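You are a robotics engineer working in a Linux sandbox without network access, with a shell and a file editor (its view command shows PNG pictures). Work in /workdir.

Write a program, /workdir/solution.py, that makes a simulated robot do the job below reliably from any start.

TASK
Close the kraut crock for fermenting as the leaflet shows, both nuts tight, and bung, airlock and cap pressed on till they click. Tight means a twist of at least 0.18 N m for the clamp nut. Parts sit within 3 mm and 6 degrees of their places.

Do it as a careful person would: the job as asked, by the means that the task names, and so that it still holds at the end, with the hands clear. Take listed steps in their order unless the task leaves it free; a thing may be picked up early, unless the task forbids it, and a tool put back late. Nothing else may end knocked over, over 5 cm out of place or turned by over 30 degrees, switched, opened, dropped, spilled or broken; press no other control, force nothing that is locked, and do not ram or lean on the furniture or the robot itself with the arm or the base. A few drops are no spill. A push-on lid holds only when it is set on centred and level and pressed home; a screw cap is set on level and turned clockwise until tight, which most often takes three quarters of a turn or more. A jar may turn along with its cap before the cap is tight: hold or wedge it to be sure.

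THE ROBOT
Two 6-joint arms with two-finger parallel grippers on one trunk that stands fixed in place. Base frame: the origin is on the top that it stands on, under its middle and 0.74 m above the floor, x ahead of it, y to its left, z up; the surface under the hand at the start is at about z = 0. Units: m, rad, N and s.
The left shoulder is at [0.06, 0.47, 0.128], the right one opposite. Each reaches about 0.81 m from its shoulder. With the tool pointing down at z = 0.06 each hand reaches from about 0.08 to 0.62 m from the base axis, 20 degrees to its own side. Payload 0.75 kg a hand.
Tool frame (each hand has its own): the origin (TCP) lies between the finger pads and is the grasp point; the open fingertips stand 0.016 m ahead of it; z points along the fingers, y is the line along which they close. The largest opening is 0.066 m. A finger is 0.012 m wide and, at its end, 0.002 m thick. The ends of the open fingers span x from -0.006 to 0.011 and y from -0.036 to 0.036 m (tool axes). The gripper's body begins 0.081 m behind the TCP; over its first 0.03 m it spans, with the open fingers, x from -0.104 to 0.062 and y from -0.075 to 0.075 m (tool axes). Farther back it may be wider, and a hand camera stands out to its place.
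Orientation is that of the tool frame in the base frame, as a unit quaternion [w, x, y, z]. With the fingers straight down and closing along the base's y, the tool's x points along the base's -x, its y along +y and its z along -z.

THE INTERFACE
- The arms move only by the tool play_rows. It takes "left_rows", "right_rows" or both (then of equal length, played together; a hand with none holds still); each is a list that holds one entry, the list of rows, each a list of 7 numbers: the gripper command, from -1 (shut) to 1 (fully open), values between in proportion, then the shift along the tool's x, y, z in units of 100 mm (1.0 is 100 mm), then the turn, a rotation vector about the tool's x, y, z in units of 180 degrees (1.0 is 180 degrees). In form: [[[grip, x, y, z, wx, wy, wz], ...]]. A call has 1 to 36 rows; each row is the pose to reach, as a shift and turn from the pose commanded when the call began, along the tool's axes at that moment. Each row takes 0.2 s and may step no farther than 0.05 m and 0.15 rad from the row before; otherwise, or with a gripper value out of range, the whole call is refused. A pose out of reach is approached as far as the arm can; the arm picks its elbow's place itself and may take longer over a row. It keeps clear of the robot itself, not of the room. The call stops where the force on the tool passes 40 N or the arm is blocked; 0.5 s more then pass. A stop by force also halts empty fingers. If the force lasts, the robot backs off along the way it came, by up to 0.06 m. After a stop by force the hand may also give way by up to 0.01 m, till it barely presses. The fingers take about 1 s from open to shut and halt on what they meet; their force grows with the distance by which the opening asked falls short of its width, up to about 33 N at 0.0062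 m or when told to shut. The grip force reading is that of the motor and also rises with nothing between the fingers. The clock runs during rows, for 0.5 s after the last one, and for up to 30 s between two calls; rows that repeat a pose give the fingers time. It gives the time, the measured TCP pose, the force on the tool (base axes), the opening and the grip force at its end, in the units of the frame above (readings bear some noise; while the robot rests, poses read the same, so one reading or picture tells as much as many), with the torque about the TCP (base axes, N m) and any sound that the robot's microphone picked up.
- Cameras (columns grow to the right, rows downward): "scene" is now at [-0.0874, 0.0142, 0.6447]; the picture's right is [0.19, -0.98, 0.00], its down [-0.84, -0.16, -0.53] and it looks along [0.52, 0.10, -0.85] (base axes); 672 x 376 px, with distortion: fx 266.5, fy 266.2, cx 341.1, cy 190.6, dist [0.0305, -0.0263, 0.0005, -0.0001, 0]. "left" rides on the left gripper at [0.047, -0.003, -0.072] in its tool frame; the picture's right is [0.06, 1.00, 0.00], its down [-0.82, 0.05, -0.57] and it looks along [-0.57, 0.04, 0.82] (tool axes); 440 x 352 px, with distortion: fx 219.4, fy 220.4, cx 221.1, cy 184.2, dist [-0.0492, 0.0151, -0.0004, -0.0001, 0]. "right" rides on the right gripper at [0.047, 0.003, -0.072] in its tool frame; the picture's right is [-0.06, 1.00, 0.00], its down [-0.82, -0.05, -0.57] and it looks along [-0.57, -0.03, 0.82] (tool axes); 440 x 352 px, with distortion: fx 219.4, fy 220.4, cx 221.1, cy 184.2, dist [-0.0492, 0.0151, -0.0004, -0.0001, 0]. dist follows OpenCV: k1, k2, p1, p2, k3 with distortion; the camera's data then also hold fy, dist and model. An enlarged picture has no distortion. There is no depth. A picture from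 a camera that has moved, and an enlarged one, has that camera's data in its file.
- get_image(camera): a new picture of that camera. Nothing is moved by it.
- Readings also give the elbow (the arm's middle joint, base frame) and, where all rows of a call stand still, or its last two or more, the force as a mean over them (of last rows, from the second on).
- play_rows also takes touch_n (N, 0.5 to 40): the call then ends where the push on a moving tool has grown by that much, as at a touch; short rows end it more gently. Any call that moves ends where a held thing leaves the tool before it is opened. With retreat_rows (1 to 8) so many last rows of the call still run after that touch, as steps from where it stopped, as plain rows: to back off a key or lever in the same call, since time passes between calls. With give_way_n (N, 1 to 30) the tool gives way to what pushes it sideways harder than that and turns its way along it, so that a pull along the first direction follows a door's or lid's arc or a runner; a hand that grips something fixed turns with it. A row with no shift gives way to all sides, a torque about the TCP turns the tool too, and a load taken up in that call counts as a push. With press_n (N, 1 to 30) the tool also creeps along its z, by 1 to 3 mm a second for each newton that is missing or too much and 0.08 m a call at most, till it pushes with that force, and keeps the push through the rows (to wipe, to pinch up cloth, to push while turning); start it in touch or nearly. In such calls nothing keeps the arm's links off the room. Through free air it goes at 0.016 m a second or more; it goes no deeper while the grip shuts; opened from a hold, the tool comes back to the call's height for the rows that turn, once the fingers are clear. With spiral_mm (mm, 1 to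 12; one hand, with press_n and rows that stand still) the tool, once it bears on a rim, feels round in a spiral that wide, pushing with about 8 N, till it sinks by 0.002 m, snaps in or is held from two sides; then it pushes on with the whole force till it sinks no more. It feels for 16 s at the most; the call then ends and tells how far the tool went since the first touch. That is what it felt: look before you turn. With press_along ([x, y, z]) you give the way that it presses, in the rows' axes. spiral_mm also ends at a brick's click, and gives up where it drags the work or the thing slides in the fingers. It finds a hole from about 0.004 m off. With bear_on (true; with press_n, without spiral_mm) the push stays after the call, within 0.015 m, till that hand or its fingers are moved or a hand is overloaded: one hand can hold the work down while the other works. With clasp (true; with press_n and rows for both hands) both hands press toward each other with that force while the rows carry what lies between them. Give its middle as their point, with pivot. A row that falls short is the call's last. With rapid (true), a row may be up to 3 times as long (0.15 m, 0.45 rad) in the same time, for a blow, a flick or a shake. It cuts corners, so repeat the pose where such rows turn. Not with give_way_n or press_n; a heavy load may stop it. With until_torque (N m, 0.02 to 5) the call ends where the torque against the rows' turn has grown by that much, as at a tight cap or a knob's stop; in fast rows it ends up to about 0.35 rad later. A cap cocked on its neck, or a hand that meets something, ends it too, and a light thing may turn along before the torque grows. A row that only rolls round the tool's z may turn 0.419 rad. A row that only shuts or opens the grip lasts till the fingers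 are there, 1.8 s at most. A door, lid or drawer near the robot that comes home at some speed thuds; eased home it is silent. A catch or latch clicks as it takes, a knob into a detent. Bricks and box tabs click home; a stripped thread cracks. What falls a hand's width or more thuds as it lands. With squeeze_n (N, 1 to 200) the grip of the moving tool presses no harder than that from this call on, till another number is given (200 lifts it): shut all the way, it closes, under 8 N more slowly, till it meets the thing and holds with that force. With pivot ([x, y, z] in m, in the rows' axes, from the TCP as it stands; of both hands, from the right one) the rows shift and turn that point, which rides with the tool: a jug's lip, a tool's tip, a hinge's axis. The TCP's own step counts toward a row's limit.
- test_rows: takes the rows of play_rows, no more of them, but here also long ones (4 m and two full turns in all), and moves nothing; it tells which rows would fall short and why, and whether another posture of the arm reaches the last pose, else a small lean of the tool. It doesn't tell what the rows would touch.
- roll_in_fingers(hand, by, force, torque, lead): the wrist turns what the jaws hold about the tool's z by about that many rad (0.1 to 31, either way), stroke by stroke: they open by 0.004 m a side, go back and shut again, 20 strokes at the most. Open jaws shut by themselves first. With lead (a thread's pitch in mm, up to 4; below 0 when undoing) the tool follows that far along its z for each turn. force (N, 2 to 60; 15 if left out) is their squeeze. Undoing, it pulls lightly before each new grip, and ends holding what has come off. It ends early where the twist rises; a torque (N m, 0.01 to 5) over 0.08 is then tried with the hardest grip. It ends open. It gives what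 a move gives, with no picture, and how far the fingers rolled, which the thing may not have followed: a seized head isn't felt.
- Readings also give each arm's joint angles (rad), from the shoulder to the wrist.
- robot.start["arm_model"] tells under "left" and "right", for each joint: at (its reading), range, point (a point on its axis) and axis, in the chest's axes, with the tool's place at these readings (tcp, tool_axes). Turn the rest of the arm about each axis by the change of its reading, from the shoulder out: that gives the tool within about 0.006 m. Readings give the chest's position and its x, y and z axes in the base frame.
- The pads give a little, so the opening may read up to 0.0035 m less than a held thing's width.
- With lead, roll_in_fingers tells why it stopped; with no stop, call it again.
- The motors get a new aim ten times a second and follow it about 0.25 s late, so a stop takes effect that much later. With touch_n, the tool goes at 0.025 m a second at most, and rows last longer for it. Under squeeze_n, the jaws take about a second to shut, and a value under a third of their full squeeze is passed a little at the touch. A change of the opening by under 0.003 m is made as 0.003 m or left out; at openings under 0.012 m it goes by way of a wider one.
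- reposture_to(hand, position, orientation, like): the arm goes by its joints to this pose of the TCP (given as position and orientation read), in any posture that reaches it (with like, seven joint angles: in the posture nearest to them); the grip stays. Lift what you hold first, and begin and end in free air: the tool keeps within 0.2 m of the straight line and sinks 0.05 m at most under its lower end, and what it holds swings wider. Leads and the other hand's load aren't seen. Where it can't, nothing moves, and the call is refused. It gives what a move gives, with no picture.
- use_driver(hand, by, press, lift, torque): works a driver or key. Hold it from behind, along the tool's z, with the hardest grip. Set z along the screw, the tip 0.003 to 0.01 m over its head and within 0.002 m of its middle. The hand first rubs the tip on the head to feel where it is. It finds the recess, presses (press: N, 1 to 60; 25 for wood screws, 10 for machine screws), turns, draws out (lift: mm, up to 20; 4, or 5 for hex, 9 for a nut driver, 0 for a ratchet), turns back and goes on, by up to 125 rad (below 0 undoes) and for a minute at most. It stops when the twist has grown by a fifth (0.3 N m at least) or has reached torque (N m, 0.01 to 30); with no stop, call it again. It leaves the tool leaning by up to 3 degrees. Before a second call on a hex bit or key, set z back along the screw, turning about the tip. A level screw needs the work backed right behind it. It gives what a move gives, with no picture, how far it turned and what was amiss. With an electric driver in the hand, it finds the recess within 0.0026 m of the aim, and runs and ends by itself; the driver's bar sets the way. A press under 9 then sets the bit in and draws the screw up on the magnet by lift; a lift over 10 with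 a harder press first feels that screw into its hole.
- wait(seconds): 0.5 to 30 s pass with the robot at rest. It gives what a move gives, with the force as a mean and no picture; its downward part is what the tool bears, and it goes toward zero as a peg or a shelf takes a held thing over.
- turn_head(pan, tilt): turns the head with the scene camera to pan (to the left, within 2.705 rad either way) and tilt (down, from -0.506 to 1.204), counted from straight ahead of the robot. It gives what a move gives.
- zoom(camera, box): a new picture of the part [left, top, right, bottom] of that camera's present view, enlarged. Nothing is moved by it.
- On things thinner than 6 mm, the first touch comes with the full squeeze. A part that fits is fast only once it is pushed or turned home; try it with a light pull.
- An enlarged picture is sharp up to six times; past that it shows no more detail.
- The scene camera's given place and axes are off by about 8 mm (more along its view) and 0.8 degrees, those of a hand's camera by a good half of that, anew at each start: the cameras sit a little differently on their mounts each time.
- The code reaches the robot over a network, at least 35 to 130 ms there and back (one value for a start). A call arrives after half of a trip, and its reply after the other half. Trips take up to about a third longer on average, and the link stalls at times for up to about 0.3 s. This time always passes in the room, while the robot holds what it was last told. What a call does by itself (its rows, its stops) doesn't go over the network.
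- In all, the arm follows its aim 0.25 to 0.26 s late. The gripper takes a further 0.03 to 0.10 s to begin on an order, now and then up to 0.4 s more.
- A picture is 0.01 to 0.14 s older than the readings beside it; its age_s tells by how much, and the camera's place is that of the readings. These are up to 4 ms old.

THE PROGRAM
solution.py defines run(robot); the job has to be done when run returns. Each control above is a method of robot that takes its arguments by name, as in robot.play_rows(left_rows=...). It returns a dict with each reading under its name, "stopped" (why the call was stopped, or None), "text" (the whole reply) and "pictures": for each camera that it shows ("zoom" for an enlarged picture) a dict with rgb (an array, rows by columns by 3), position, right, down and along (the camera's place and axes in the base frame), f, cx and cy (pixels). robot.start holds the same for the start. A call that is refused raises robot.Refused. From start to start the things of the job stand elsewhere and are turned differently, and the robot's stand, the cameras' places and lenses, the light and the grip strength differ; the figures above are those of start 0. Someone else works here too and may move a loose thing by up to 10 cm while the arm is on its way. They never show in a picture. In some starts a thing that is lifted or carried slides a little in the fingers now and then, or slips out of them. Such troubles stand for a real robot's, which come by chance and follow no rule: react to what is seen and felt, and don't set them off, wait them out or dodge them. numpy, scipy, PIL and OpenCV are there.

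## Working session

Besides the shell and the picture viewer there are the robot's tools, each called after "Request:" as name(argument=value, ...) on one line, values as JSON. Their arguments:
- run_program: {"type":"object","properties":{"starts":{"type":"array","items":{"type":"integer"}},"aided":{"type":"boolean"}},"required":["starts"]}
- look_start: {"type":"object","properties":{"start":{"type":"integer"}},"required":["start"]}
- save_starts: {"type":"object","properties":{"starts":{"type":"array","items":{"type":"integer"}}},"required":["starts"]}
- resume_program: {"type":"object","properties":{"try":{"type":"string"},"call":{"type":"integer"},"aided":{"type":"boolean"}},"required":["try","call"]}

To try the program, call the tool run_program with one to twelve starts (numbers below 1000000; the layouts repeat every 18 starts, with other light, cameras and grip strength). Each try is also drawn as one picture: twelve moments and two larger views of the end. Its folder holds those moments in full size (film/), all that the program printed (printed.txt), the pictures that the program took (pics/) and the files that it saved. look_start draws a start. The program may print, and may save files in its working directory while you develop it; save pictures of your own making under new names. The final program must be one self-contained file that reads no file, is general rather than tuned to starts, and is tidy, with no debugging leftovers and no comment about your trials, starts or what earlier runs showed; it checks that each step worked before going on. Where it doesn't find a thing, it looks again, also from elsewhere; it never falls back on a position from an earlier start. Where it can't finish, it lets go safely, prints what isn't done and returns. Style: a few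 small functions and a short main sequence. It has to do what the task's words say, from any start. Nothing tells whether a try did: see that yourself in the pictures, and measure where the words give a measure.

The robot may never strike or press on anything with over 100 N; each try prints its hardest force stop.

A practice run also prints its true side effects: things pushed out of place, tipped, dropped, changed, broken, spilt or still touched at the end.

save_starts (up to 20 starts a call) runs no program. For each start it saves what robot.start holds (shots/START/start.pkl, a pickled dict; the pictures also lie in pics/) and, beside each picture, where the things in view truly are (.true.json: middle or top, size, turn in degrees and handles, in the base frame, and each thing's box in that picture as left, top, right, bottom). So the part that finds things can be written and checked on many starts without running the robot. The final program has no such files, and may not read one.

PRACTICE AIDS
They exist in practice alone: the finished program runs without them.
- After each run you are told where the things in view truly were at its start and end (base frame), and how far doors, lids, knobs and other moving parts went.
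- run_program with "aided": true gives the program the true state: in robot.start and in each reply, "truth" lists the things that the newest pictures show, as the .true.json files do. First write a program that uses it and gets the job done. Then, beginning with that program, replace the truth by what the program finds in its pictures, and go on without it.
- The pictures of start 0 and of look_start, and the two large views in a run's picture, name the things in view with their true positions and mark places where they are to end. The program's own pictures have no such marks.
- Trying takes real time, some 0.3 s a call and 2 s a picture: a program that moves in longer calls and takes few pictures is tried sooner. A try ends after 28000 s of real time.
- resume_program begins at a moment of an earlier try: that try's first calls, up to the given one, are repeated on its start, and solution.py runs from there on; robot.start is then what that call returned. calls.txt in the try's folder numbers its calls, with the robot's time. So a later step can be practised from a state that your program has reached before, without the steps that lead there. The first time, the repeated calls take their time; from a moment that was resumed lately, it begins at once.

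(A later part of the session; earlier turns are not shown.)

```bash
cd /workdir; cat src/h_fitting.py src/z_main.py
```

```text
# ---------------------------------------------------------------- fitting parts

HOME = (2.6, 2.5, 5)


@dataclass
class Seat:
    """A place on another part. What goes there may touch from entry mm above it, and is let go drop mm above it.

    It has gone in if it lies no more than leeway (mm) aside and short, and sits right if its misfit is within the limits.
    """
    on: Part
    offset: np.ndarray
    entry: float
    drop: float = 0
    limits: tuple = (2.6, 2.5, 4.5)
    leeway: tuple = (2.5, 3)

    @property
    def pose(self):
        return self.on.pose @ self.offset

    def target(self, bench, part):
        poses = twins(part.kind, self.pose @ up(self.drop * MM))
        return Target(poses, (self.entry - self.drop + 14) * MM, bench.head.viewpoint[:3, 3])


def swayed(picture, part, pose, pads):
    """The pose, of those turned a little about the finger pads, that fits a picture best.

    The seal droops from the pads; the cup swings between them.
    """
    turns = itertools.product(np.arange(-12, 13, 1.5), (0, -3, 3, -6, 6))
    poses = [pads @ frame(turn=np.multiply((a, b, 0) if part.kind == 'seal' else (b / 2, a, 0), DEG)) @ inv(pads) @ pose
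             for a, b in turns]
    return poses[search(picture, [[(part.shape, pose)] for pose in poses], 4)[0]]


def sight(bench, arm, part, seat):
    """Fits a part and the crock to close-ups from the hand and the head at once, and trims the arm to agree.

    Gives the poses of the part and of its seat.
    """
    held, parts = part is arm.load, bench.assembly(but=part)
    middle = apply(arm.tool @ part.in_hand if held else part.pose, part.shape.middle)
    top = apply(bench.crock.pose, np.array([0, 0, 0.13]))
    part.sunk = part.kind == 'stone' and middle[2] < 0.115
    near = arm.masked(arm.close_up(middle, max(part.shape.radius, 0.06)))
    far = bench.head.close_up((middle + top) / 2, 0.09)
    far.hide_behind(fingers(FINGERS, arm.tool, arm.opening) + [(HAND, arm.tool)], 8)

    def shift(picture, bodies):
        return measure(picture, [bodies], frame(top), 0.008, spread([8, 8, 0.1], [0.01, 0.01, 2]))[0][0] @ inv(bodies[0][1])

    if held:
        measure_load(arm, near.with_hidden([p.body for p in parts]))
    pose = arm.tool @ part.in_hand if held else part.pose
    bench.move_crock(bench.crock_motion(far.with_hidden([(part.shape, pose)]), parts, 0.008, 15)[0])
    pose = pose if held else part.pose
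    if part.kind == 'lid':
        view = shift(near, [(part.shape, pose)]) @ inv(shift(far, [(part.shape, pose)]))
    else:
        view = shift(near.with_hidden([(part.shape, pose)]), [p.body for p in parts])
    if not held:
        pose = measure_one(near, part.shape, [view @ pose], 0.008 if part.sunk else 0.005, spread([3, 3, 1], 2))[0]
    basis = arm.tool @ frame(PAD) if held else frame(middle)
    if held and part.kind in ('seal', 'cup'):
        pose = view @ swayed(far.with_hidden([p.body for p in parts]), part, inv(view) @ pose, inv(view) @ basis)

    def poses(x):
        """The view from the hand, the part in that view, and the poses of the crock's parts."""
        return [nudge_about(top, x[0]) @ view, basis @ nudge(x[1]) @ inv(basis) @ pose,
                *[nudge_about(top, x[2]) @ nudge_about(p.middle, y) @ p.pose for p, y in zip(parts, x[3:])]]

    def scene(x):
        view, pose, *others = poses(x.reshape(-1, 6))
        bodies = [(p.shape, pose) for p, pose in zip([part] + parts, [inv(view) @ pose] + others)]
        return [[(shape, view @ pose) for shape, pose in bodies], bodies]

    play = {'crock': spread(0.005, 0.004), 'grid': spread([1, 1, 0.5], 0.4), 'stone': spread([1, 1, 0.5], [0.4, 0.4, 1])}
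    sway = 0.3 if part.kind in ('bung', 'bell') else [2, 3, 3]
    sigma = [spread([2, 2, 0.7], [0.4, 0.4, 1]), spread([2, 0.5, 1], sway) if held else spread(3, 3),
             spread([2, 2, 0.01], [0.01, 0.01, 1]), *[play.get(p.kind, spread(0.5, 0.4)) for p in parts]]
    result = fit([near, far], scene, np.ravel(sigma), (5, 3, 2, 2))
    own = np.arange(len(result.matched)) % (len(parts) + 1) == 0
    if result.quality(~own) < 0.4:
        raise Trouble('the crock is not where it was')
    if result.quality(own) < (0.1 if held else 0.25):
        raise Trouble(f'the {part.kind} is not seen at the crock')
    view, pose, *others = poses(result.x.reshape(-1, 6))
    if held:
        part.in_hand = inv(arm.tool) @ pose
    arm.trim = inv(view) @ arm.trim
    bench.move_crock(others[0] @ inv(bench.crock.pose))
    return inv(view) @ pose, others[parts.index(seat.on)] @ seat.offset


def sits(bench, arm, part, seat, limits):
    """Looks at a part that has been let go, and tells whether its misfit is within limits."""
    arm.open(max(HANDLES[part.kind].opening, CLEAR_VIEW) * MM)
    part.pose, part.fitted = seat.pose, False
    try:
        part.pose, seated = sight(bench, arm, part, seat)
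    except Trouble:
        part.forget()
        raise
    part.fitted = all(np.less(misfit(part, part.pose, seated), limits))
    if part.fitted:
        part.stand_at(np.r_[part.middle[:2], apply(seated, part.shape.middle)[2]])
    return part.fitted


def sits_already(bench, part, seat):
    """If the part lies about its seat, looks at it from above."""
    if part.jammed or not all(np.less(misfit(part, part.pose, seat.pose), (6, 10, 12))):
        return False
    planner, target = Planner(bench, part), seat.target(bench, part)
    side, twin, grasp = cheapest(planner.costs(target), f'look at the {part.kind}')
    arm = bench.arms[side]
    approach(bench, arm, up(max(target.hover, 0.035)) @ target.poses[twin] @ planner.grasps[grasp], CLEAR_VIEW)
    return sits(bench, arm, part, seat, seat.limits)


def hover(bench, arm, seat, twin, height, within, clearance=3):
    """Brings the held part by sight to a clearance from which lowering centres it at a height (mm) over its seat."""
    part = arm.load
    for _ in range(3):
        pose, seated = sight(bench, arm, part, seat)
        goal = arm.swung(up(height * MM) @ seated @ twin @ inv(part.in_hand), clearance * MM)
        aside = norm((goal @ part.in_hand - pose)[:2, 3])
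        if misfit(part, part.in_hand, part.planned)[2] > 20 or arm.slack(arm.joints_for(goal)) < -0.16:
            raise Trouble(f'the {part.kind} has shifted too far in the fingers')
        arm.settle(goal, within, part.in_hand[:3, 3])
        if aside < 4 * within * MM:
            break
    return seated @ twin


def height_over(arm, seated):
    return (inv(seated) @ arm.tool @ arm.load.in_hand)[2, 3]


def enter(bench, part, seat):
    """Takes a part a little way into its seat. Gives the arm, the part's turn on the seat and its seated pose."""
    target, depth = seat.target(bench, part), max(seat.drop, seat.entry - 6)
    arm, part.at_crock = fetch(bench, part, target), True
    twin = twins(part.kind, np.eye(4))[carry(bench, arm, target)]
    for _ in range(4):
        hover(bench, arm, seat, twin, seat.entry + 5, 2.5)
        seated = hover(bench, arm, seat, twin, seat.entry, 0.4)
        arm.lower(height_over(arm, seated) - depth * MM)
        pose, seated = sight(bench, arm, part, seat)
        if all(np.less(misfit(part, pose, seated @ up(depth * MM)), (*seat.leeway, 5))):
            return arm, twin, seated @ twin
        arm.line(up(0.012) @ arm.tool)
    raise Trouble(f'the {part.kind} does not go in')


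def set_in(bench, part, seat):
    """Sets a part on its seat, unless it sits there. The cup, which would topple, is pushed home before it is let go."""
    if sits_already(bench, part, seat):
        return
    arm, twin, seated = enter(bench, part, seat)
    if part.kind == 'cup':
        press_home(bench, arm, seated @ inv(part.in_hand), part.in_hand[:3, 3])
    else:
        let_down(bench, arm, seat, twin, seated)
    let_go(arm)
    if not sits(bench, arm, part, seat, seat.limits):
        raise Trouble(f'the {part.kind} does not sit right')


def let_down(bench, arm, seat, twin, seated):
    """Lowers the held part the rest of the way. The lid's holes run on the studs; other parts are lined up anew."""
    part = arm.load
    loose = part.kind in ('grid', 'stone')
    if loose or part.kind == 'lid':
        arm.line(up(0.011 * loose) @ seated @ inv(part.in_hand), step=0.004, free=loose)
    for _ in range(4):
        if loose:
            seated = hover(bench, arm, seat, twin, 1, 0.5, 6)
        arm.lower(height_over(arm, seated) - seat.drop * MM)
        if not loose or misfit(part, *sight(bench, arm, part, seat))[0] < 1.2:
            return


def press_home(bench, arm, goal, point):
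    """Presses ever harder until there is a click. If that is the last sound, all that lies beneath is home too."""
    with contextlib.suppress(Trouble):
        for force in (0, 6, 12, 18, 26):
            arm.press(goal, force, point)
            if force >= 12 and bench.clicked():
                break
    if bench.sounds[-1:] == ['snap']:
        del bench.sounds[:-1]
    arm.relax()


def press_top(bench, part, seat, opening):
    """Presses on a part's top with the fingertips, opened by some mm."""
    leans = np.arange(-40, 41, 5) * DEG
    tips = np.c_[3.2 - 5 * np.tanh(np.sin(leans) / 0.05), leans * 0, leans * 0 + 16] * MM
    tools = up(2 * part.shape.middle[2]) @ ROUND[:, None] @ spin('y', np.pi - leans) @ frame(-tips)
    target, terrain = Target(seat.pose[None], 0.02, bench.head.viewpoint[:3, 3]), Terrain(bench.bodies([part]))
    costs = np.array([target.costs(arm, seat.pose @ tools, terrain, Handle((), opening, opening)) for arm in bench.arms])
    side, turn, lean = cheapest(costs, f'press on the {part.kind}')
    arm, tool, tip = bench.arms[side], tools[turn, lean], tips[lean]
    approach(bench, arm, up(0.03) @ seat.pose @ tool, CLEAR_VIEW)
    if sits(bench, arm, part, seat, seat.limits):
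        arm.open(opening * MM)
        arm.line(up(0.016) @ seat.pose @ tool)
        arm.settle(up(0.012) @ seat.pose @ tool, 0.8, tip)
        press_home(bench, arm, seat.pose @ tool, tip)
        arm.line(up(0.035) @ seat.pose @ tool)
    if not sits(bench, arm, part, seat, HOME if bench.clicked() else seat.limits):
        raise Trouble(f'the {part.kind} does not sit right')


def press_on(bench, part, seat, opening):
    """Sets a part on its seat and presses it on till it clicks."""
    set_in(bench, part, seat)
    for _ in range(3):
        if not bench.clicked():
            press_top(bench, part, seat, opening)
    if not bench.clicked():
        part.fitted, part.jammed = False, True
        raise Trouble(f'the {part.kind} did not click')
    bench.sounds.clear()


# ---------------------------------------------------------------- the job

# Tool positions (y toward the arm's side) with yaw, lean and the lean's azimuth, from the arm's own azimuth.
LOOKOUTS = [((0.28, 0.28, 0.25), 0.0, 0.1, 0.0), ((0.22, 0.12, 0.25), -1.0, 0.15, -0.8),
            ((0.38, 0.12, 0.25), 1.1, 0.3, 0.3), ((0.47, 0.03, 0.27), 0.0, 0.65, 0.0),
            ((0.30, 0.10, 0.24), 2.4, 0.45, 1.2), ((0.36, 0.16, 0.22), -2.3, 0.45, -1.3)]
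FAR_LOOKOUTS = [((0.48, 0.30, 0.22), 1.2, 0.1, 0.0), ((0.45, 0.16, 0.25), 0.0, 0.3, 0.0)]
TRIES = 12


def lookouts(arm, places=LOOKOUTS):
    for position, yaw, lean, toward in places:
        position = np.multiply(position, (1, arm.sign, 1))
        azimuth = np.arctan2(*(position - arm.shoulder)[1::-1])
        yield arm.joints_for(pointing(position, azimuth - arm.sign * yaw, lean, azimuth - arm.sign * toward))


def parking(arm):
    return arm.inverse(pointing(arm.shoulder + (0.24, 0, 0.12)))


def get_ready(robot):
    """Finds the things from the head, and calibrates both arms against them."""
    sounds = []
    arms = [Arm(robot, side, sounds) for side in ('left', 'right')]
    for arm in arms:
        arm.play([parking(arm)])
        arm.anchor(arm.aim)
        arm.calibrate_mount()
    bench = Bench(Head(robot), arms)
    bench.take_stock()
    for arm in arms:
        for q in lookouts(arm):
            arm.play([q, q])
            arm.calibrate_joints(arm.overview()[0], [part.body for part in bench.known(bench.named('leaflet'))])
            if len(arm.sightings) > 2:
                bench.spot(arm, bench.parts)
        arm.play([parking(arm)])
    return bench


def look_about(bench, part):
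    """Searches the table for a part with the hands' cameras."""
    for arm in bench.arms:
        for q in lookouts(arm, LOOKOUTS + FAR_LOOKOUTS):
            if part.pose is None:
                with contextlib.suppress(Trouble):
                    travel(bench, arm, q)
                bench.spot(arm, [part])
        park(bench, [arm])
    if part.pose is None:
        part.not_at = ()
        raise Trouble(f'the {part.kind} is not to be found')


def survey(bench, part, seat):
    """With the hands empty and out of the way, looks the table over, and searches for the part if need be."""
    clear_hands(bench)
    if bench.crock.pose is None:
        look_about(bench, bench.crock)
    bench.follow_crock()
    bench.refresh()
    if part.pose is None and part.at_crock:
        bench.find_on_crock(part, seat)
    if part.pose is None:
        look_about(bench, part)


def attempt(bench, step, *details):
    """Carries a step out, starting afresh after trouble."""
    for arm in bench.arms:
        arm.failures.clear()
    for _ in range(TRIES):
        try:
            return step(bench, *details)
        except Exception as trouble:
            print(f'trying again: {trouble}')
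            for arm in bench.arms:
                arm.troubled = abs(arm.q - parking(arm)).max() > 0.1
                arm.failures += [arm.tool] * int(arm.troubled)
    raise Trouble('too many tries')


def fit_part(bench, how, part, seat, *details):
    survey(bench, part, seat)
    how(bench, part, seat, *details)


def leaflet_steps(bench):
    """The steps in the leaflet's order: name, how it is done, part, seat and further details."""
    crock, grid, stone, other_stone, seal, lid, nut, other_nut, bung, cup, bell, cap = bench.named(
        'crock', 'grid', 'stone', 'seal', 'lid', 'nut', 'bung', 'cup', 'bell', 'cap')
    half, other_half = (Seat(crock, up(0.0784) @ spin('z', turn), 42, 0.5, (2.4, 2.5, 5)) for turn in (0, np.pi))
    stud, other_stud = (Seat(crock, frame((x * MM, 0, 0.1405)), 8.2, 0, (2, 2, 8)) for x in (STUD, -STUD))
    proud = (2.6, 7, 8)
    return [('set the grid in', set_in, grid, Seat(crock, up(0.0746), 45.5)),
            ('set the first stone in', set_in, stone, half),
            ('set the second stone in', set_in, other_stone, other_half),
            ('check the first stone', set_in, stone, half),
            ('check the second stone', set_in, other_stone, other_half),
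            ('lay the seal on', set_in, seal, Seat(crock, up(0.115), 5, 2.8, (2.2, 1.6, 1.6), (1.1, 3.7))),
            ('set the lid on', set_in, lid, Seat(crock, up(0.1233), 25.4, 0, (2.4, 1.5, 2))),
            ('start the first nut', run_down, nut, stud, 0.8),
            ('run the second nut down', run_down, other_nut, other_stud, 0),
            ('run the first nut down', run_down, nut, stud, 0),
            ('tighten the first nut', tighten, nut, stud),
            ('tighten the second nut', tighten, other_nut, other_stud),
            ('check the first nut', tighten, nut, stud),
            ('press the bung in', press_on, bung, Seat(lid, up(0.0145), 11, 4, (5, 7, 12)), 16),
            ('press the airlock in', press_on, cup, Seat(bung, up(0.006), 17, 0, proud), 28.5),
            ('set the bell in', set_in, bell, Seat(cup, up(0.025), 34, 26, (2.8, 2.5, 6))),
            ('press the cap on', press_on, cap, Seat(cup, up(0.052), 7, 4, proud, (2.5, 1.5)), 0)]


def run(robot):
    try:
        bench = get_ready(robot)
    except (Trouble, robot.Refused) as trouble:
        print(f'nothing is done: {trouble}')
        return
    steps = leaflet_steps(bench)
    with contextlib.suppress(Trouble):
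        while steps:
            attempt(bench, fit_part, *steps[0][1:])
            steps.pop(0)
    with contextlib.suppress(Trouble):
        attempt(bench, clear_hands)
    print('not done: ' + ', '.join(step[0] for step in steps) if steps else 'the crock is closed')
```

```bash
cd /workdir; cat src/g_handling.py src/i_nuts.py
```

```text
# ---------------------------------------------------------------- picking up and putting down

CLEAR_VIEW = 50


def holds(arm, part):
    return 0.55 < arm.opening / MM / HANDLES[part.kind].width < 1.3


def measure_load(arm, picture=None):
    """Measures how the held part sits in the fingers."""
    part, pads = arm.load, arm.tool @ frame(PAD)
    if not holds(arm, part):
        raise Trouble(f'the {part.kind} has slipped out')
    picture = picture or arm.masked(arm.close_up(apply(arm.tool @ part.in_hand, part.shape.middle), part.shape.radius))
    fits = [(0.4, part.in_hand)]
    for angles, reach, sway, doubt in (([0], 0.005, 0.3, 0), ([0, -4, 4, -8, 8], 0.004, 1, 0.08), ([0, *range(-78, 79, 12)], 0.012, 1, 0.18)):
        if max(quality for quality, _ in fits) < 0.9 - doubt:
            poses = [pads @ spin('y', angle * DEG) @ frame(-PAD) @ part.in_hand for angle in angles]
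            pose, quality = measure_one(picture, part.shape, poses, reach, spread([3, 0.5, 3], sway * np.array([1.5, 4, 3])), pads)
            fits.append((quality - doubt, inv(arm.tool) @ pose))
        if part.kind == 'bung' or part.sunk:
            break
    part.in_hand = max(fits, key=lambda found: found[0])[1]


def park(bench, arms):
    for arm in arms:
        if abs(arm.q - parking(arm)).max() > 0.1:
            travel(bench, arm, parking(arm))
            arm.anchor(arm.aim)
        arm.trim = np.eye(4)


def approach(bench, arm, pose, opening):
    """Takes one empty hand to a pose, with the other out of the way."""
    park(bench, [other for other in bench.arms if other is not arm])
    arm.open(opening * MM)
    travel(bench, arm, arm.joints_for(pose))


def confirm(bench, arm, part):
    """Measures a part from the hand above it, and tells whether it lies as the grip was planned for."""
    picture = arm.masked(arm.close_up(part.middle, part.shape.radius + 0.015))
    picture.hide_behind(bench.bodies([part]), 2)
    expected, on_table = part.pose, part.middle[2] < 0.06
    sigma = spread([10, 10, 2], [0.5, 0.5, 5] if on_table else [3, 3, 5])
    pose, quality = locate(picture, part, [[expected]], 0.012, sigma)
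    if quality < 0.75:
        other, rival = locate(picture, part, part.rests(part.middle) if on_table else [askew(expected)], 0.018, sigma)
        pose, quality = (other, rival) if rival > quality + 0.1 else (pose, quality)
    if quality < (part.least_quality if on_table else 0.4):
        part.forget()
        bench.spot(arm, [part])
        raise Trouble(f'the {part.kind} is not where it was')
    part.pose = nearest_twin(part.kind, pose, expected)
    return misfit(part, pose, expected)[2] < 15


def pick(bench, part, move):
    """Lifts a part, unless a close look calls for another plan. Tells which."""
    arm, handle = move.arm, HANDLES[part.kind]
    approach(bench, arm, up(HOVER) @ part.pose @ move.grasp, CLEAR_VIEW if part.sunk else handle.opening)
    if not confirm(bench, arm, part):
        return False
    arm.open(handle.opening * MM)
    goal = up(-1.5 * MM * min(part.misses, 2)) @ part.pose @ move.grasp
    arm.line(up(0.025) @ goal)
    arm.line(up(0.005) @ goal)
    arm.come_down(goal, 1.0)
    arm.relax()
    arm.close(handle.force)
    if abs(arm.opening / MM - handle.width) > 2 + part.misses / 2:
        part.misses += 1
        raise Trouble(f'missed the {part.kind}')
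    aside = apply(inv(arm.tool) @ goal, PAD)[1]
    part.in_hand, part.planned = frame((0, -aside, 0)) @ inv(arm.tool) @ part.pose, inv(move.grasp)
    part.pose, part.not_at, part.misses, arm.load = None, (), 0, part
    part.fitted = part.sunk = part.jammed = False
    arm.line(up(HOVER) @ arm.tool)
    measure_load(arm)
    return True


def carry(bench, arm, target):
    """Takes the held part over the target; gives the index of the pose chosen there."""
    part, terrain = arm.load, Terrain(bench.bodies())
    as_planned = all(np.less(misfit(part, part.in_hand, part.planned), (5, 5, 7)))
    tools = target.poses @ inv(np.array([part.in_hand, part.planned][:1 + as_planned]))[:, None]
    costs = target.costs(arm, tools, terrain, HANDLES[part.kind]) + 50 * np.arange(len(tools))[:, None]
    best = cheapest(costs, f'set the {part.kind} down as it is held')
    travel(bench, arm, arm.joints_for(up(target.hover) @ tools[best]))
    return best[1]


def let_go(arm):
    arm.relax()
    part, arm.load = arm.load, None
    part.pose = arm.tool @ part.in_hand
    arm.open(HANDLES[part.kind].opening * MM)
    arm.line(up(HOVER) @ arm.tool)


def put_down(bench, arm, target):
    part = arm.load
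    part.at_crock = part.sunk = False
    pose = target.poses[carry(bench, arm, target)]
    measure_load(arm)
    arm.line(up(0.008) @ pose @ inv(part.in_hand))
    arm.come_down(up(0.003) @ pose @ inv(part.in_hand), 1.5)
    arm.lower(0.006)
    let_go(arm)
    part.pose = pose


def make_room(bench, part):
    """Sets aside the nearest of the loose parts that keep the hands from a part."""
    others = [other for other in bench.loose() if other is not part and other.pose is not None]
    others.sort(key=lambda other: norm(other.middle - part.middle) - other.shape.radius)
    for other in others[:3] * int(Planner(bench, part, others[:3]).can_pick()):
        for move, _ in itertools.islice(Planner(bench, other).table_moves(), 60):
            if move.cost < 20 and norm(move.target.poses[0, :3, 3] - part.middle) > 0.15:
                if pick(bench, other, move):
                    put_down(bench, move.arm, move.target)
                return
    part.forget()
    raise Trouble(f'no way to grip the {part.kind} where it seems to be')


def fetch(bench, part, target):
    """Gets the part into a hand that can take it to the target."""
    for _ in range(7):
        planner = Planner(bench, part)
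        if not planner.can_pick():
            make_room(bench, part)
            continue
        move = planner.first_move(target)
        if pick(bench, part, move):
            if move.target is target:
                return move.arm
            put_down(bench, move.arm, move.target)
    raise Trouble(f'no grip found for the {part.kind}')


def empty_hand(bench, arm):
    """Draws a hand back after trouble, and sets what it still holds on the table."""
    part = arm.load
    if part:
        arm.close(HANDLES[part.kind].force)
    if part and not holds(arm, part):
        arm.load = None
    if not arm.load and arm.grip == -1:
        arm.open(arm.opening + 0.008)
    if arm.tool[2, 3] < 0.24:
        arm.follow(np.linspace(arm.q, raised(arm, arm.q, arm.tool[2, 3] + 0.05, (0, 0)), 6))
    if arm.load:
        put_down(bench, arm, Planner(bench, part).spot_for_load(arm))


def clear_hands(bench):
    for arm in bench.arms:
        if arm.load or arm.troubled:
            empty_hand(bench, arm)
        arm.troubled = False
    park(bench, bench.arms)


# ---------------------------------------------------------------- the nuts

TURN = 2 * np.pi
FREE_TURNS, ALL_TURNS = 5.9, 6.35
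TIGHT, WRIST_DRAG = 0.18, 0.05
NUT_GRIP = up(0.0105)


def reach_nut(bench, nut, seat, wanted):
    """Takes a hand over the nut. Gives it and the tool poses (nut's frame) of its best clockwise stroke, up to a length."""
    nut.pose = seat.pose @ up(nut.pose[2, 3] - seat.pose[2, 3])
    terrain, leans = Terrain(bench.bodies([nut])), np.arange(-45, 46, 5) * DEG
    pads = PAD * np.where(leans[:, None] == 0, (0, 1, 1), 1)
    tools = ROUND[::-1, None] @ NUT_GRIP @ spin('y', np.pi - leans) @ frame(-pads)
    costs = np.array([reach_costs(arm, nut.pose @ tools, terrain, HANDLES['nut'], 0.02) for arm in bench.arms])
    windows = (np.arange(36)[:, None] + np.arange(wanted // 10 + 1)) % 36
    extra = np.minimum(costs - 3 * leans ** 2, 9)[:, windows]
    lengths = (extra < max(1.2, extra[:, :, :4].max(2).min() + 0.3)).cumprod(2).sum(2)
    if extra[:, :, :4].max(2).min() > 8:
        raise Trouble('no room to turn the nut')
    merits = (lengths - 1) * np.exp(-abs(leans) / 0.35 - 0.3 * extra[:, :, :4].mean(2))
    side, first, lean = np.unravel_index(merits.argmax(), merits.shape)
    arm, stroke = bench.arms[side], tools[windows[first, :lengths[side, first, lean]], lean]
    approach(bench, arm, up(0.02) @ nut.pose @ stroke[0], HANDLES['nut'].opening)
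    return arm, stroke


def upright(tool):
    return tilt(tool) > np.pi - 0.06


def sweep(arm, axis, angle, shift=(0, 0, 0), **options):
    """Turns the hand about an upright axis, with a shift; an upright hand only rolls. Gives the torque then felt."""
    shares = np.linspace(0, 1, int(abs(angle) / 0.17) + 2)
    path = arm.joints_for(frame(np.outer(shares, shift)) @ axis @ spin('z', shares * angle) @ inv(axis) @ arm.tool)
    if upright(arm.tool):
        path = arm.q + np.outer(shares, -angle * np.eye(6)[5])
    done = arm.follow(arm.between([*path, path[-1], path[-1]], 1.1), free=False, **options)
    return -arm.forward(arm.q)[:3, 2] @ arm.reply[arm.side + '_moment'] if done else np.inf


def find_nut(bench, arm, nut, seat):
    """Measures how high the nut stands over its seat at the foot of the stud (mm)."""
    pose, seated = sight(bench, arm, nut, seat)
    aside, above, turned = misfit(nut, pose, seated)
    if aside > 2.5 or turned > 10:
        if above > -1.5 and nut.pose[2, 3] > seated[2, 3] - 1.5 * MM:
            nut.pose, nut.fitted, nut.turns = pose, False, 0
            raise Trouble('the nut is not on its stud')
        above = (nut.pose[2, 3] - seated[2, 3]) / MM
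    nut.pose = seated @ up(above * MM)
    return (nut.pose[2, 3] - LID_TOP) / MM


def turn_nut(arm, nut, stroke, angles, home, **options):
    """Grips the nut, turns it clockwise by one angle after another, and lets go. Gives the torques felt.

    The hand draws toward the nut's home meanwhile, so that many strokes don't walk the crock across the table.
    """
    start = nut.pose @ stroke[0]
    arm.settle(start, 0.6, (inv(stroke[0]) @ NUT_GRIP)[:3, 3])
    arm.close(200)
    if not holds(arm, nut):
        raise Trouble('missed the nut')
    back = np.clip(0.35 * (home - nut.middle)[:2], -0.006, 0.006) / len(angles)
    torques = [sweep(arm, nut.pose, -angle, (*back, -angle / TURN * MM), **options) for angle in angles]
    turn = inv(nut.pose) @ arm.tool @ inv(start) @ nut.pose
    angle = (0.3 - np.arctan2(turn[1, 0], turn[0, 0])) % TURN - 0.3
    nut.turns += max(angle, 0.1) / TURN
    arm.relax()
    arm.open(HANDLES['nut'].opening * MM)
    arm.line(up(0.004 if upright(start) else 0.01) @ arm.tool)
    if np.isinf(torques).any():
        arm.anchor(arm.aim)
    sweep(arm, nut.pose, angle)
    return torques


def run_down(bench, nut, seat, spare):
    """Sets a nut on its stud and turns it down to some spare turns short of the lid, which so stays level."""
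    if not nut.fitted:
        set_in(bench, nut, seat)
    arm, stroke = reach_nut(bench, nut, seat, 310)
    home, longest = nut.middle, (len(stroke) - 1) * 10 * DEG
    for _ in range(90):
        left = max(FREE_TURNS - nut.turns, find_nut(bench, arm, nut, seat) - 2.2) - spare
        if left < 0.03 or nut.turns > 10:
            break
        turn_nut(arm, nut, stroke, [min(left * TURN, longest)], home, until_torque=0.3)
    arm.line(up(0.02) @ arm.tool)
    if left > 0.5:
        nut.turns = 3
        raise Trouble('the nut does not go down')


def tighten(bench, nut, seat):
    """Gives a nut short twists, more than its thread can take, until it has held out against three of them."""
    arm, stroke = reach_nut(bench, nut, seat, 30)
    home, held_out = nut.middle, 0
    for _ in range(30):
        find_nut(bench, arm, nut, seat)
        held_out += max(turn_nut(arm, nut, stroke, [8 * DEG] * 2, home)) > WRIST_DRAG - TIGHT * stroke[0, 2, 2]
        if held_out >= 3 and nut.turns > ALL_TURNS:
            break
    arm.line(up(0.02) @ arm.tool)
    if held_out < 3:
        raise Trouble('the nut does not get tight')
```

```bash
cd /workdir; cat src/e_arm.py; cat dev/x_dev.py dev/x_t.py
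```

```text
# ---------------------------------------------------------------- the arms

STICTION = np.array([2.5, 18, 6, 4, 6, 4]) / 1000
DITHER = np.array([5, 0, 12, 8, 12, 8]) / 1000
SAG = np.array([0, -10, -6, 0, 0, 0]) / 1000
SAG_WHEN_STRETCHED = np.array([0, -23, 0, 0, 0, 0]) / 1000
STIFFNESS = np.array([200, 150, 280, 120, 120, 13])
WIDEST = 0.066


def pointing(position, yaw=0.0, lean=0.0, toward=None):
    """Tool pose that points down, leaning so that the fingers point toward an azimuth."""
    toward = yaw if toward is None else toward
    return frame(position) @ spin('z', toward) @ spin('y', -lean) @ spin('z', yaw - toward) @ spin('y', np.pi)


class Arm(Camera):
    """Joint angles q are those read by the motors; poses are true ones, as far as calibrated."""

    def __init__(self, robot, side, sounds):
        self.robot, self.side, self.sign, self.sounds = robot, side, 1 if side == 'left' else -1, sounds
        model = robot.start['arm_model'][side]
        shoulder, elbow, wrist, tcp = np.array([*(model['point'][j] for j in (1, 3, 5)), model['tcp']])
        self.shoulder = shoulder + robot.start['chest position']
        self.upper, self.fore, self.hand = norm(elbow - shoulder), norm(wrist - elbow), norm(tcp - wrist)
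        self.crook = np.arccos((elbow - shoulder)[2] / self.upper) - model['at'][1]
        self.low, self.high = np.array([[-1.32, -1.7, 0.72, -2.2, 0.3, -2.92], [1.32, 1.17, 2.95, 2.2, 2.12, 2.92]])
        self.errors, self.mount_error, self.sightings = np.zeros(18), np.zeros(6), []
        self.read(robot.start)
        self.lens = Picture(robot.start['pictures'][side], None)
        self.mount = inv(self.forward(self.q)) @ camera_pose(robot.start['pictures'][side])
        self.aim, self.sag, self.grip, self.load = self.q, np.zeros(6), 1.0, None
        self.troubled, self.failures, self.trim = False, [], np.eye(4)

    def forearm(self, q):
        return (frame(self.shoulder) @ spin('z', q[..., 0]) @ spin('y', q[..., 1] + self.crook) @ up(self.upper)
                @ spin('y', q[..., 2] - self.crook))

    def forward(self, q):
        return (self.forearm(q) @ up(self.fore) @ spin('z', q[..., 3]) @ spin('y', q[..., 4]) @ spin('z', q[..., 5])
                @ up(self.hand))

    def inverse(self, pose, least_bend=0.0):
        x, y, z = np.moveaxis(pose[..., :3, 3] - self.hand * pose[..., :3, 2] - self.shoulder, -1, 0)
        cosine = (x * x + y * y + z * z - self.upper ** 2 - self.fore ** 2) / (2 * self.upper * self.fore)
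        swing, bend = np.arctan2(y, x), np.arccos(np.clip(cosine, -1, np.cos(least_bend)))
        lift = np.arctan2(np.hypot(x, y), z) - np.arctan2(self.fore * np.sin(bend), self.upper + self.fore * np.cos(bend))
        r = spin('y', -lift - bend) @ spin('z', -swing) @ pose
        return np.stack([swing, lift - self.crook, bend + self.crook, np.arctan2(r[..., 1, 2], r[..., 0, 2]),
                         tilt(r), np.arctan2(r[..., 2, 1], -r[..., 2, 0])], -1)

    def tool_at(self, q, errors=None):
        errors = self.errors if errors is None else errors
        return self.trim @ nudge(errors[6:12]) @ self.forward(q + errors[:6])

    def camera_at(self, q, errors=None):
        errors = self.errors if errors is None else errors
        return self.tool_at(q, errors) @ nudge_about(self.mount[:3, 3], errors[12:]) @ self.mount

    def joints_for(self, pose):
        return self.inverse(inv(self.trim @ nudge(self.errors[6:12])) @ pose, 0.35 + self.errors[2]) - self.errors[:6]

    def slack(self, q):
        """How far the joints are inside their useful range."""
        return np.minimum(q - self.low, self.high - q).min(-1)

    def holding(self, q):
        """The aim that holds the joints at q against gravity."""
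        return q + SAG + SAG_WHEN_STRETCHED * np.sin(q[..., 1:2] + self.crook) + self.sag

    def learn_sag(self, error):
        self.sag = np.clip(self.sag + error, -0.015, 0.015)

    @property
    def tool(self):
        return self.tool_at(self.q)

    def read(self, reply):
        w, x, y, z = reply[self.side + '_orientation']
        self.q = self.inverse(frame(reply[self.side + '_position'], Rotation.from_quat([x, y, z, w]).as_rotvec()))
        self.opening, self.reply = reply[self.side + '_grip_width'], reply
        self.sounds += re.findall('snap|pop', str(reply.get('heard')))

    def rows(self, path, start):
        steps = twist(inv(self.forward(start)) @ self.forward(np.array(path))) * np.repeat([10, 1 / np.pi], 3)
        for before, turn in zip(steps[:-1, 3:], steps[1:, 3:]):
            if norm(turn - before) > 1:
                turn -= 2 * unit(turn)
        return {self.side + '_rows': [[[self.grip, *step] for step in steps.tolist()]]}

    def play(self, path, **options):
        """Plays joint aims as rows. Tells whether they all ran; any stop but one on torque is trouble."""
        path = self.between([self.aim, *path])
        for first in range(0, len(path), 20):
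            piece = path[first:first + 20]
            self.read(self.robot.play_rows(**self.rows(piece, self.aim), **options))
            stop = self.reply['stopped']
            self.aim = self.q if stop else piece[-1]
            if stop and 'torque grew' in stop:
                return False
            if stop or abs(self.aim - self.q).max() > 0.2 or "robot's body" in self.reply['text']:
                self.anchor(self.holding(self.q))
                raise Trouble(f'the arm was held up: {stop or "it fell short"}')
        return True

    def between(self, waypoints, pace=1.0):
        """Joint aims through the waypoints, close enough to be rows."""
        path = []
        for a, b in zip(waypoints, waypoints[1:]):
            poses = self.forward(np.linspace(a, b, 9))
            steps = twist(inv(poses[:-1]) @ poses[1:])
            count = 8 * max(norm(steps[:, :3]).max() / 0.04, norm(steps[:, 3:]).max() / 0.13) / pace
            path += list(np.linspace(a, b, int(count) + 2)[1:])
        return path

    def can_follow(self, waypoints):
        """Asks the robot whether this way keeps clear of its own body."""
        path = self.between(waypoints)
        path = path[::-1][::len(path) // 30 + 1][::-1]
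        return 'every row is in reach' in self.robot.test_rows(**self.rows(path, self.aim))['text']

    def anchor(self, aim):
        """Commands an aim close by outright, so that later rows count from a known pose."""
        pose = self.forward(aim)
        with contextlib.suppress(self.robot.Refused):
            self.read(self.robot.reposture_to(hand=self.side, position=pose[:3, 3].tolist(),
                                              orientation=np.roll(Rotation.from_matrix(pose[:3, :3]).as_quat(), 1).tolist(),
                                              like=np.insert(aim, 2, 0).tolist()))
            self.aim = aim

    def follow(self, path, free=True, **options):
        """Takes the joints along a path, drawing each against its friction; in free air it learns their sag."""
        path = np.array([self.q, *path])
        ways, mark = np.zeros_like(path), self.q
        for i, q in enumerate(path[1:], 1):
            moved = abs(q - mark) > 0.002
            ways[i], mark = np.where(moved, np.sign(q - mark), ways[i - 1]), np.where(moved, q, mark)
        aims = (self.holding(path) + STICTION * ways)[1:]
        done = self.play([*aims, aims[-1]], **options)
        if done and free:
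            self.learn_sag(0.5 * (path[-1] - self.q) * abs(ways[-1]))
        return done

    def line(self, goal, step=0.01, **options):
        """Takes the tool straight to a pose."""
        start = self.tool
        way = twist(inv(start) @ goal)
        count = int(max(norm(way[:3]) / step, norm(way[3:]) / 0.08)) + 1
        return self.follow(self.joints_for(start @ nudge(np.outer(np.arange(1, count + 1) / count, way))), **options)

    def shoulder_still(self, goal):
        """Joints that reach the goal's position with the shoulder, the stickiest joint, left where it is."""
        q = self.joints_for(goal)
        slopes = twist(inv(goal) @ self.tool_at(q + np.eye(6) * 1e-4)).T * 1e4 / spread(0.2, 0.6)[:, None]
        lag = self.q[1] - q[1]
        return q + np.insert(np.linalg.lstsq(np.delete(slopes, 1, 1), -slopes[:, 1] * lag, None)[0], 1, lag)

    def settle(self, goal, within=0.5, point=(0, 0, 0)):
        """Brings a point of the tool within some mm of its goal, shaking the joints free of their friction."""
        for attempt in range(5):
            for _ in range(1 if attempt else 3):
                if abs(self.joints_for(goal)[1] - self.q[1]) > (0.014 if attempt else 0.009):
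                    self.line(goal)
            error = apply(goal, np.array(point)) - apply(self.tool, np.array(point))
            if norm(error * (1, 1, 0.4)) < within * MM and norm(twist(inv(goal) @ self.tool)[3:]) < 0.03:
                return
            q = self.shoulder_still(goal)
            aim = frame(apply(goal, np.array(point)) - apply(self.tool_at(q), np.array(point))) @ goal
            q = self.shoulder_still(aim)
            if attempt:
                self.learn_sag(0.6 * (self.shoulder_still(frame(error) @ aim) - q))
            self.play([self.holding(q) + DITHER * share for share in (*(-0.82) ** np.arange(13), 0, 0)])

    def swung(self, pose, height):
        """The pose as the shoulder alone would lift it by a height."""
        return self.tool_at(self.joints_for(pose) - np.eye(6)[1] * height / norm((pose[:3, 3] - self.shoulder)[:2]))

    def lower(self, depth):
        """Lets the tool down, or till it bears lightly, by the shoulder alone: the other joints stay as settled."""
        lever = norm((self.tool[:3, 3] - self.shoulder)[:2])
        goal = self.q[1] + depth / lever
        for _ in range(30):
            level, left = self.holding(self.q)[1] + STICTION[1], goal - self.q[1]
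            aim = level + min(left, 0.016)
            if left < 0.0005 / lever or self.aim[1] > level + min(0.024, 0.008 + 0.036 * lever):
                return
            lifts = np.linspace(self.aim[1], max(aim, self.aim[1] + np.clip(left, 0.003, 0.008)), 4)[[1, 2, 3, 3]]
            try:
                self.play([np.r_[self.aim[0], lift, self.aim[2:]] for lift in lifts])
            except Trouble:
                return

    def come_down(self, goal, within, point=(0, 0, 0)):
        self.settle(self.swung(goal, 0.003), within, point)
        self.lower(apply(self.tool, np.array(point))[2] - apply(goal, np.array(point))[2])

    def relax(self):
        self.play([self.holding(self.q)] * 2)

    def press(self, goal, force, point):
        """Aims at a pose and so far beyond it that a point of the tool presses straight down with a force."""
        q = self.joints_for(goal)
        heights = (self.tool_at(q + np.eye(7, 6, -1) * 1e-4) @ np.r_[point, 1])[:, 2]
        torques = force * (heights[0] - heights[1:]) * 1e4
        aim = self.holding(q) + torques / STIFFNESS + STICTION * np.tanh(torques)
        self.play(([] if force else self.between([self.aim, aim], 0.1)) + [aim] * 3)

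    def open(self, width):
        self.grip = float(np.clip(2 * width / WIDEST - 1, -1, 1))
        self.play([self.aim])

    def close(self, force):
        self.grip = -1.0
        self.play([self.aim], squeeze_n=force)

    @property
    def viewpoint(self):
        return self.camera_at(self.q)

    def shoot(self, box):
        return Picture(self.robot.zoom(camera=self.side, box=box)['pictures']['zoom'], self.viewpoint)

    def masked(self, picture):
        picture.hide_behind(fingers(FINGERS, self.tool, self.opening))
        return picture

    def overview(self):
        return [self.masked(self.whole())]

    def calibrate_mount(self):
        """Finds how the camera sits, from the fingers' outlines at two openings."""
        views = []
        for self.grip in (0.0, 1.0):
            self.play([self.aim])
            views.append((self.whole(), self.tool, self.opening))
        result = fit([view[0] for view in views],
                     lambda x: [fingers(FINGER_TIPS, tool @ inv(nudge_about(self.mount[:3, 3], x)), opening)
                                for _, tool, opening in views], spread(4, 0.4), (14, 10, 6, 4, 2, 2))
        self.errors[12:] = self.mount_error = result.x

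    def calibrate_joints(self, picture, landmarks):
        """Adds where the landmarks show the camera to be, and solves for the joints' offsets anew."""
        def seen_from(x):
            return [(shape, picture.pose @ inv(picture.pose @ nudge(x)) @ pose) for shape, pose in landmarks]

        rolls = np.outer(np.arange(-8, 9, 2) * DEG, np.eye(6)[5])
        best, (du, dv) = search(picture, [seen_from(x) for x in rolls], 42 if len(self.sightings) < 3 else 14)
        start = rolls[best] + np.array([0, 0, 0, dv, -du, 0]) * 0.85 / picture.f
        result = fit([picture], lambda x: [seen_from(x)], spread(15, 4), (12, 10, 8, 5, 3, 2, 2), start)
        if result.quality() < 0.5 or result.matched.sum() < 60:
            return
        weights = np.linalg.cholesky(inv(9 * result.covariance + np.diag(spread(0.7, 0.2) ** 2))).T
        self.sightings.append((self.q, inv(picture.pose @ nudge(result.x)), weights))
        qs, measured, weights = map(np.array, zip(*self.sightings))
        prior, sigma = np.r_[np.zeros(12), self.mount_error], np.r_[[2 * DEG] * 6, spread([10, 10, 2], [0.3, 0.3, 1]), spread(1, 0.3)]

        def misfit(errors):
            seen = weights @ twist(measured @ self.camera_at(qs, errors))[..., None]
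            return np.r_[seen.ravel(), (errors - prior) / sigma]

        self.errors = least_squares(misfit, self.errors, x_scale=sigma, loss='soft_l1', f_scale=2).x


import pickle,time,os,traceback,builtins
LOG=[]; CALLS=[0]; MOVES=[]; OUT=open('notes.txt','w')
np.set_printoptions(suppress=True,precision=1,linewidth=200)
T0=time.time()
def note(*a): builtins.print(f'[{CALLS[0]}]',*[round(x,2) if isinstance(x,float) else x for x in a],flush=True,file=OUT)
def print(*a):
    import sys
    note('PRINT',*a); e=sys.exc_info()[1]
    if e is not None and not isinstance(e,Trouble): note('EXC',traceback.format_exc()[-700:])
TRUTH=[None]
class Counted:
    def __init__(s,r): s.r=r; s.start=r.start; s.Refused=r.Refused
    def __getattr__(s,n):
        f=getattr(s.r,n)
        def g(**k):
            CALLS[0]+=1; r=f(**k)
            if 'truth' in r: TRUTH[0]=r['truth']
            if n=='test_rows' and 'every row is in' not in r['text']: note('TEST',r['text'][:200])
            if n not in('zoom','test_rows','get_image'):
                MOVES.append(dict(call=CALLS[0],name=n,opt={a:b for a,b in k.items() if 'rows' not in a},reply={a:b for a,b in r.items() if a!='pictures'}))
                for l in r['text'].split('\n'):
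                    if any(w in l.lower() for w in('sound','click','thud','crack','heard')): note('SOUND',l[:150])
                if r.get('stopped'): note('STOP',r['stopped'][:110].replace('; the commanded pose is now the measured one',''))
            return r
        return g
def wrap(cls,name,after):
    f=getattr(cls,name)
    def g(*a,**k):
        r=f(*a,**k); after(r,*a,**k); return r
    setattr(cls,name,g)
def hook(name,after):
    f=globals()[name]
    def g(*a,**k):
        r=f(*a,**k); after(r,*a,**k); return r
    globals()[name]=g
def _played(r,a,path,**k): MOVES[-1].update(side=a.side,aim=path[-1].copy(),q=a.q.copy(),tool=a.tool,sag=a.sag.copy(),rows=len(path),ok=r)
wrap(Arm,'play',_played)
_fit=fit; LAST=[None]; KEEP=[False]
def kind_of(shape): return ([k for k,v in SHAPES.items() if v is shape]+['stone'])[0]
def fit(pictures,scene,*a,**k):
    r=_fit(pictures,scene,*a,**k); LAST[0]=(pictures,scene(r.x),r); return r
def pack(p): return dict(jpg=cv2.imencode('.jpg',p.rgb,[cv2.IMWRITE_JPEG_QUALITY,97,cv2.IMWRITE_JPEG_SAMPLING_FACTOR,cv2.IMWRITE_JPEG_SAMPLING_FACTOR_444])[1],f=p.f,centre=p.centre,pose=p.pose,png=cv2.imencode('.png',(p.screen*2000).astype(np.uint16))[1])
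def keep(tag):
    pictures,scene,r=LAST[0]; n=0
    for p,b in zip(pictures,scene):
        LOG.append(dict(call=CALLS[0],tag=tag,kinds=[kind_of(s) for s,_ in b],poses=[T for _,T in b],q=r.quality(slice(n,n+len(b))),pic=pack(p),truth=TRUTH[0])); n+=len(b)
def _measured(r,picture,scenes,basis,reach,sigma):
    import inspect
    if 'sight' not in [f.function for f in inspect.stack(0)[1:5]]:
        LOG.append(dict(call=CALLS[0],tag='m',kinds=[kind_of(s) for s,_ in scenes[0]],poses=r[0],q=r[1],pic=pack(picture),truth=TRUTH[0]))
hook('measure',_measured)
def true_rel(bench,part,pose):
    if not TRUTH[0]: return ''
    c=[t for t in TRUTH[0] if t['name']=='kraut crock']; m=apply(pose,part.shape.middle)
    p=sorted([t for t in TRUTH[0] if t['name'].endswith(part.kind)],key=lambda t:norm(t['centre']-m))
    if not c or not p: return ''
    C=frame((*c[0]['centre'][:2],0),(0,0,c[0]['yaw']*DEG))
    if C[:2,0]@bench.crock.pose[:2,0]<0: C=C@spin('z',np.pi)
    return 'true',apply(inv(C),np.array(p[0]['centre']))*1e3,p[0]['tilt']
_sight=sight
def sight(bench,arm,part,seat):
    try: pose,seated=_sight(bench,arm,part,seat)
    except Trouble: r=LAST[0][2]; note(' sight failed',part.kind,(r.matched).round(),(r.expected).round()); raise
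    finally: keep('sight'); qs=[round(float(l['q']),2) for l in LOG[-2:]]; r=LAST[0][2]; n=len(r.matched)//2; qs+=['own %.2f/%.2f'%(r.quality([0]),r.quality([n]))]
    rel=inv(bench.crock.pose)@pose
    note(' sight',part.kind,arm.side[0],*qs,apply(rel,part.shape.middle)*1e3,*true_rel(bench,part,pose),'mis',np.array(misfit(part,pose,seated)),'trim',(apply(arm.trim,pose[:3,3])-pose[:3,3])*1e3)
    return pose,seated
def probe(arm,nut,torque,angle,start):
    r=arm.reply; s=arm.side; g=apply(inv(start),apply(nut.pose,NUT_GRIP[:3,3]))
    note('h %.1f turn %.0f T %s'%(nut.pose[2,3]*1e3,angle/DEG,','.join('%.2f'%t for t in torque)),'dev',(apply(arm.tool,g)-apply(start,g))*1e3,'M',r[s+'_moment'],'w',r[s+'_grip_width'],'lag6 %.0f'%((arm.aim-arm.q)[5]*1e3),truth(arm,'nut',nut.middle) if AIDED[0] else '')
hook('reach_nut',lambda r,*a:note('stroke',r[0].side,len(r[1]),180-tilt(r[1][0])/DEG))
hook('turn_nut',lambda r,arm,nut,*a,**k:note('h %.1f turns %.2f T %s'%(nut.pose[2,3]*1e3,nut.turns,','.join('%.2f'%t for t in r))))
def _pressed(r,a,goal,force,point): note('  press',force,(apply(a.tool,point)-apply(goal,point))*1e3,'Fz',a.reply[a.side+'_force'][2])
wrap(Arm,'press',_pressed)
hook('pick',lambda r,bench,part,move:note('picked',part.kind,move.arm.side,'cost %.1f lean %.0f'%(move.cost,180-tilt(move.arm.tool)/DEG),'w %.1f'%(move.arm.opening*1e3),twist(move.grasp@part.in_hand)/spread(1,1)))
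def save(bench,start,tag):
    st=dict(start={k:v for k,v in start.items()},calls=CALLS[0],parts=[p.__dict__ for p in bench.parts],head=(bench.head.correction,bench.head.lens.pose,bench.head.lens.f,bench.head.lens.centre,bench.head.lens.size),
        arms=[{k:(bench.parts.index(v) if k=='load' and v else v) for k,v in a.__dict__.items() if k not in('robot','lens','reply')} for a in bench.arms])
    pickle.dump(st,open(f'state_{tag}.pkl','wb')); note('== saved',tag,'%.0f s'%(time.time()-T0),'cpu %.0f'%time.process_time())
    pickle.dump(dict(log=LOG,moves=MOVES),open('log.pkl','wb'))
def load(robot,path):
    st=pickle.load(open(path,'rb')); robot.start=st['start']; CALLS[0]=st['calls']
    so=[]; arms=[Arm(robot,s,so) for s in('left','right')]; head=Head.__new__(Head); head.robot=robot; head.lens=Picture.__new__(Picture)
    head.correction,head.lens.pose,head.lens.f,head.lens.centre,head.lens.size=st['head']
    b=Bench(head,arms)
    for p,d in zip(b.parts,st['parts']): p.__dict__.update(d); p.not_at=p.not_at if isinstance(p.not_at,tuple) else ()
    for a,d in zip(arms,st['arms']):
        a.__dict__.update({k:v for k,v in d.items() if k not in('low','high','sounds')})
        if a.load is not None: a.load=b.parts[a.load]
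    return b
def dev_run(robot,job,state=None):
    robot=Counted(robot); AIDED[0]='truth' in robot.start; bench=None
    try:
        if state: bench=load(robot,state)
        else: bench=get_ready(robot); save(bench,robot.start,'ready')
        KEEP[0]=True
        job(bench,lambda tag:save(bench,robot.start,tag))
    except Exception as e:
        note('EXC',traceback.format_exc()[-900:] if not isinstance(e,Trouble) else (e,[f.name for f in traceback.extract_tb(e.__traceback__)][2:]))
        builtins.print('EXC',repr(e)[:100])
        if bench: save(bench,robot.start,'exc')
    pickle.dump(dict(log=LOG,moves=MOVES),open('log.pkl','wb'))
def truth(arm,name,near):
    t=arm.robot.zoom(camera=arm.side,box=[0,0,440,352]).get('truth',[])
    return [([round(c*1e3) for c in x['centre']],round(x['yaw']),x['tilt']) for x in t if name in x['name'] and norm(np.array(x['centre'][:2])-near[:2])<.04]
AIDED=[False]
TAGS='grid stone1 stone2 chk1 chk2 seal lid start1 run2 run1 tight1 tight2 again1 bung cup bell cap'.split()
def job(bench,save):
    for tag,step in list(zip(TAGS,leaflet_steps(bench)))[TAGS.index(FROM):TAGS.index(TO)+1]:
        attempt(bench,fit_part,*step[1:]); save(tag)
    attempt(bench,clear_hands)
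FROM,TO='grid','cap'
def run(robot): dev_run(robot,job)
```

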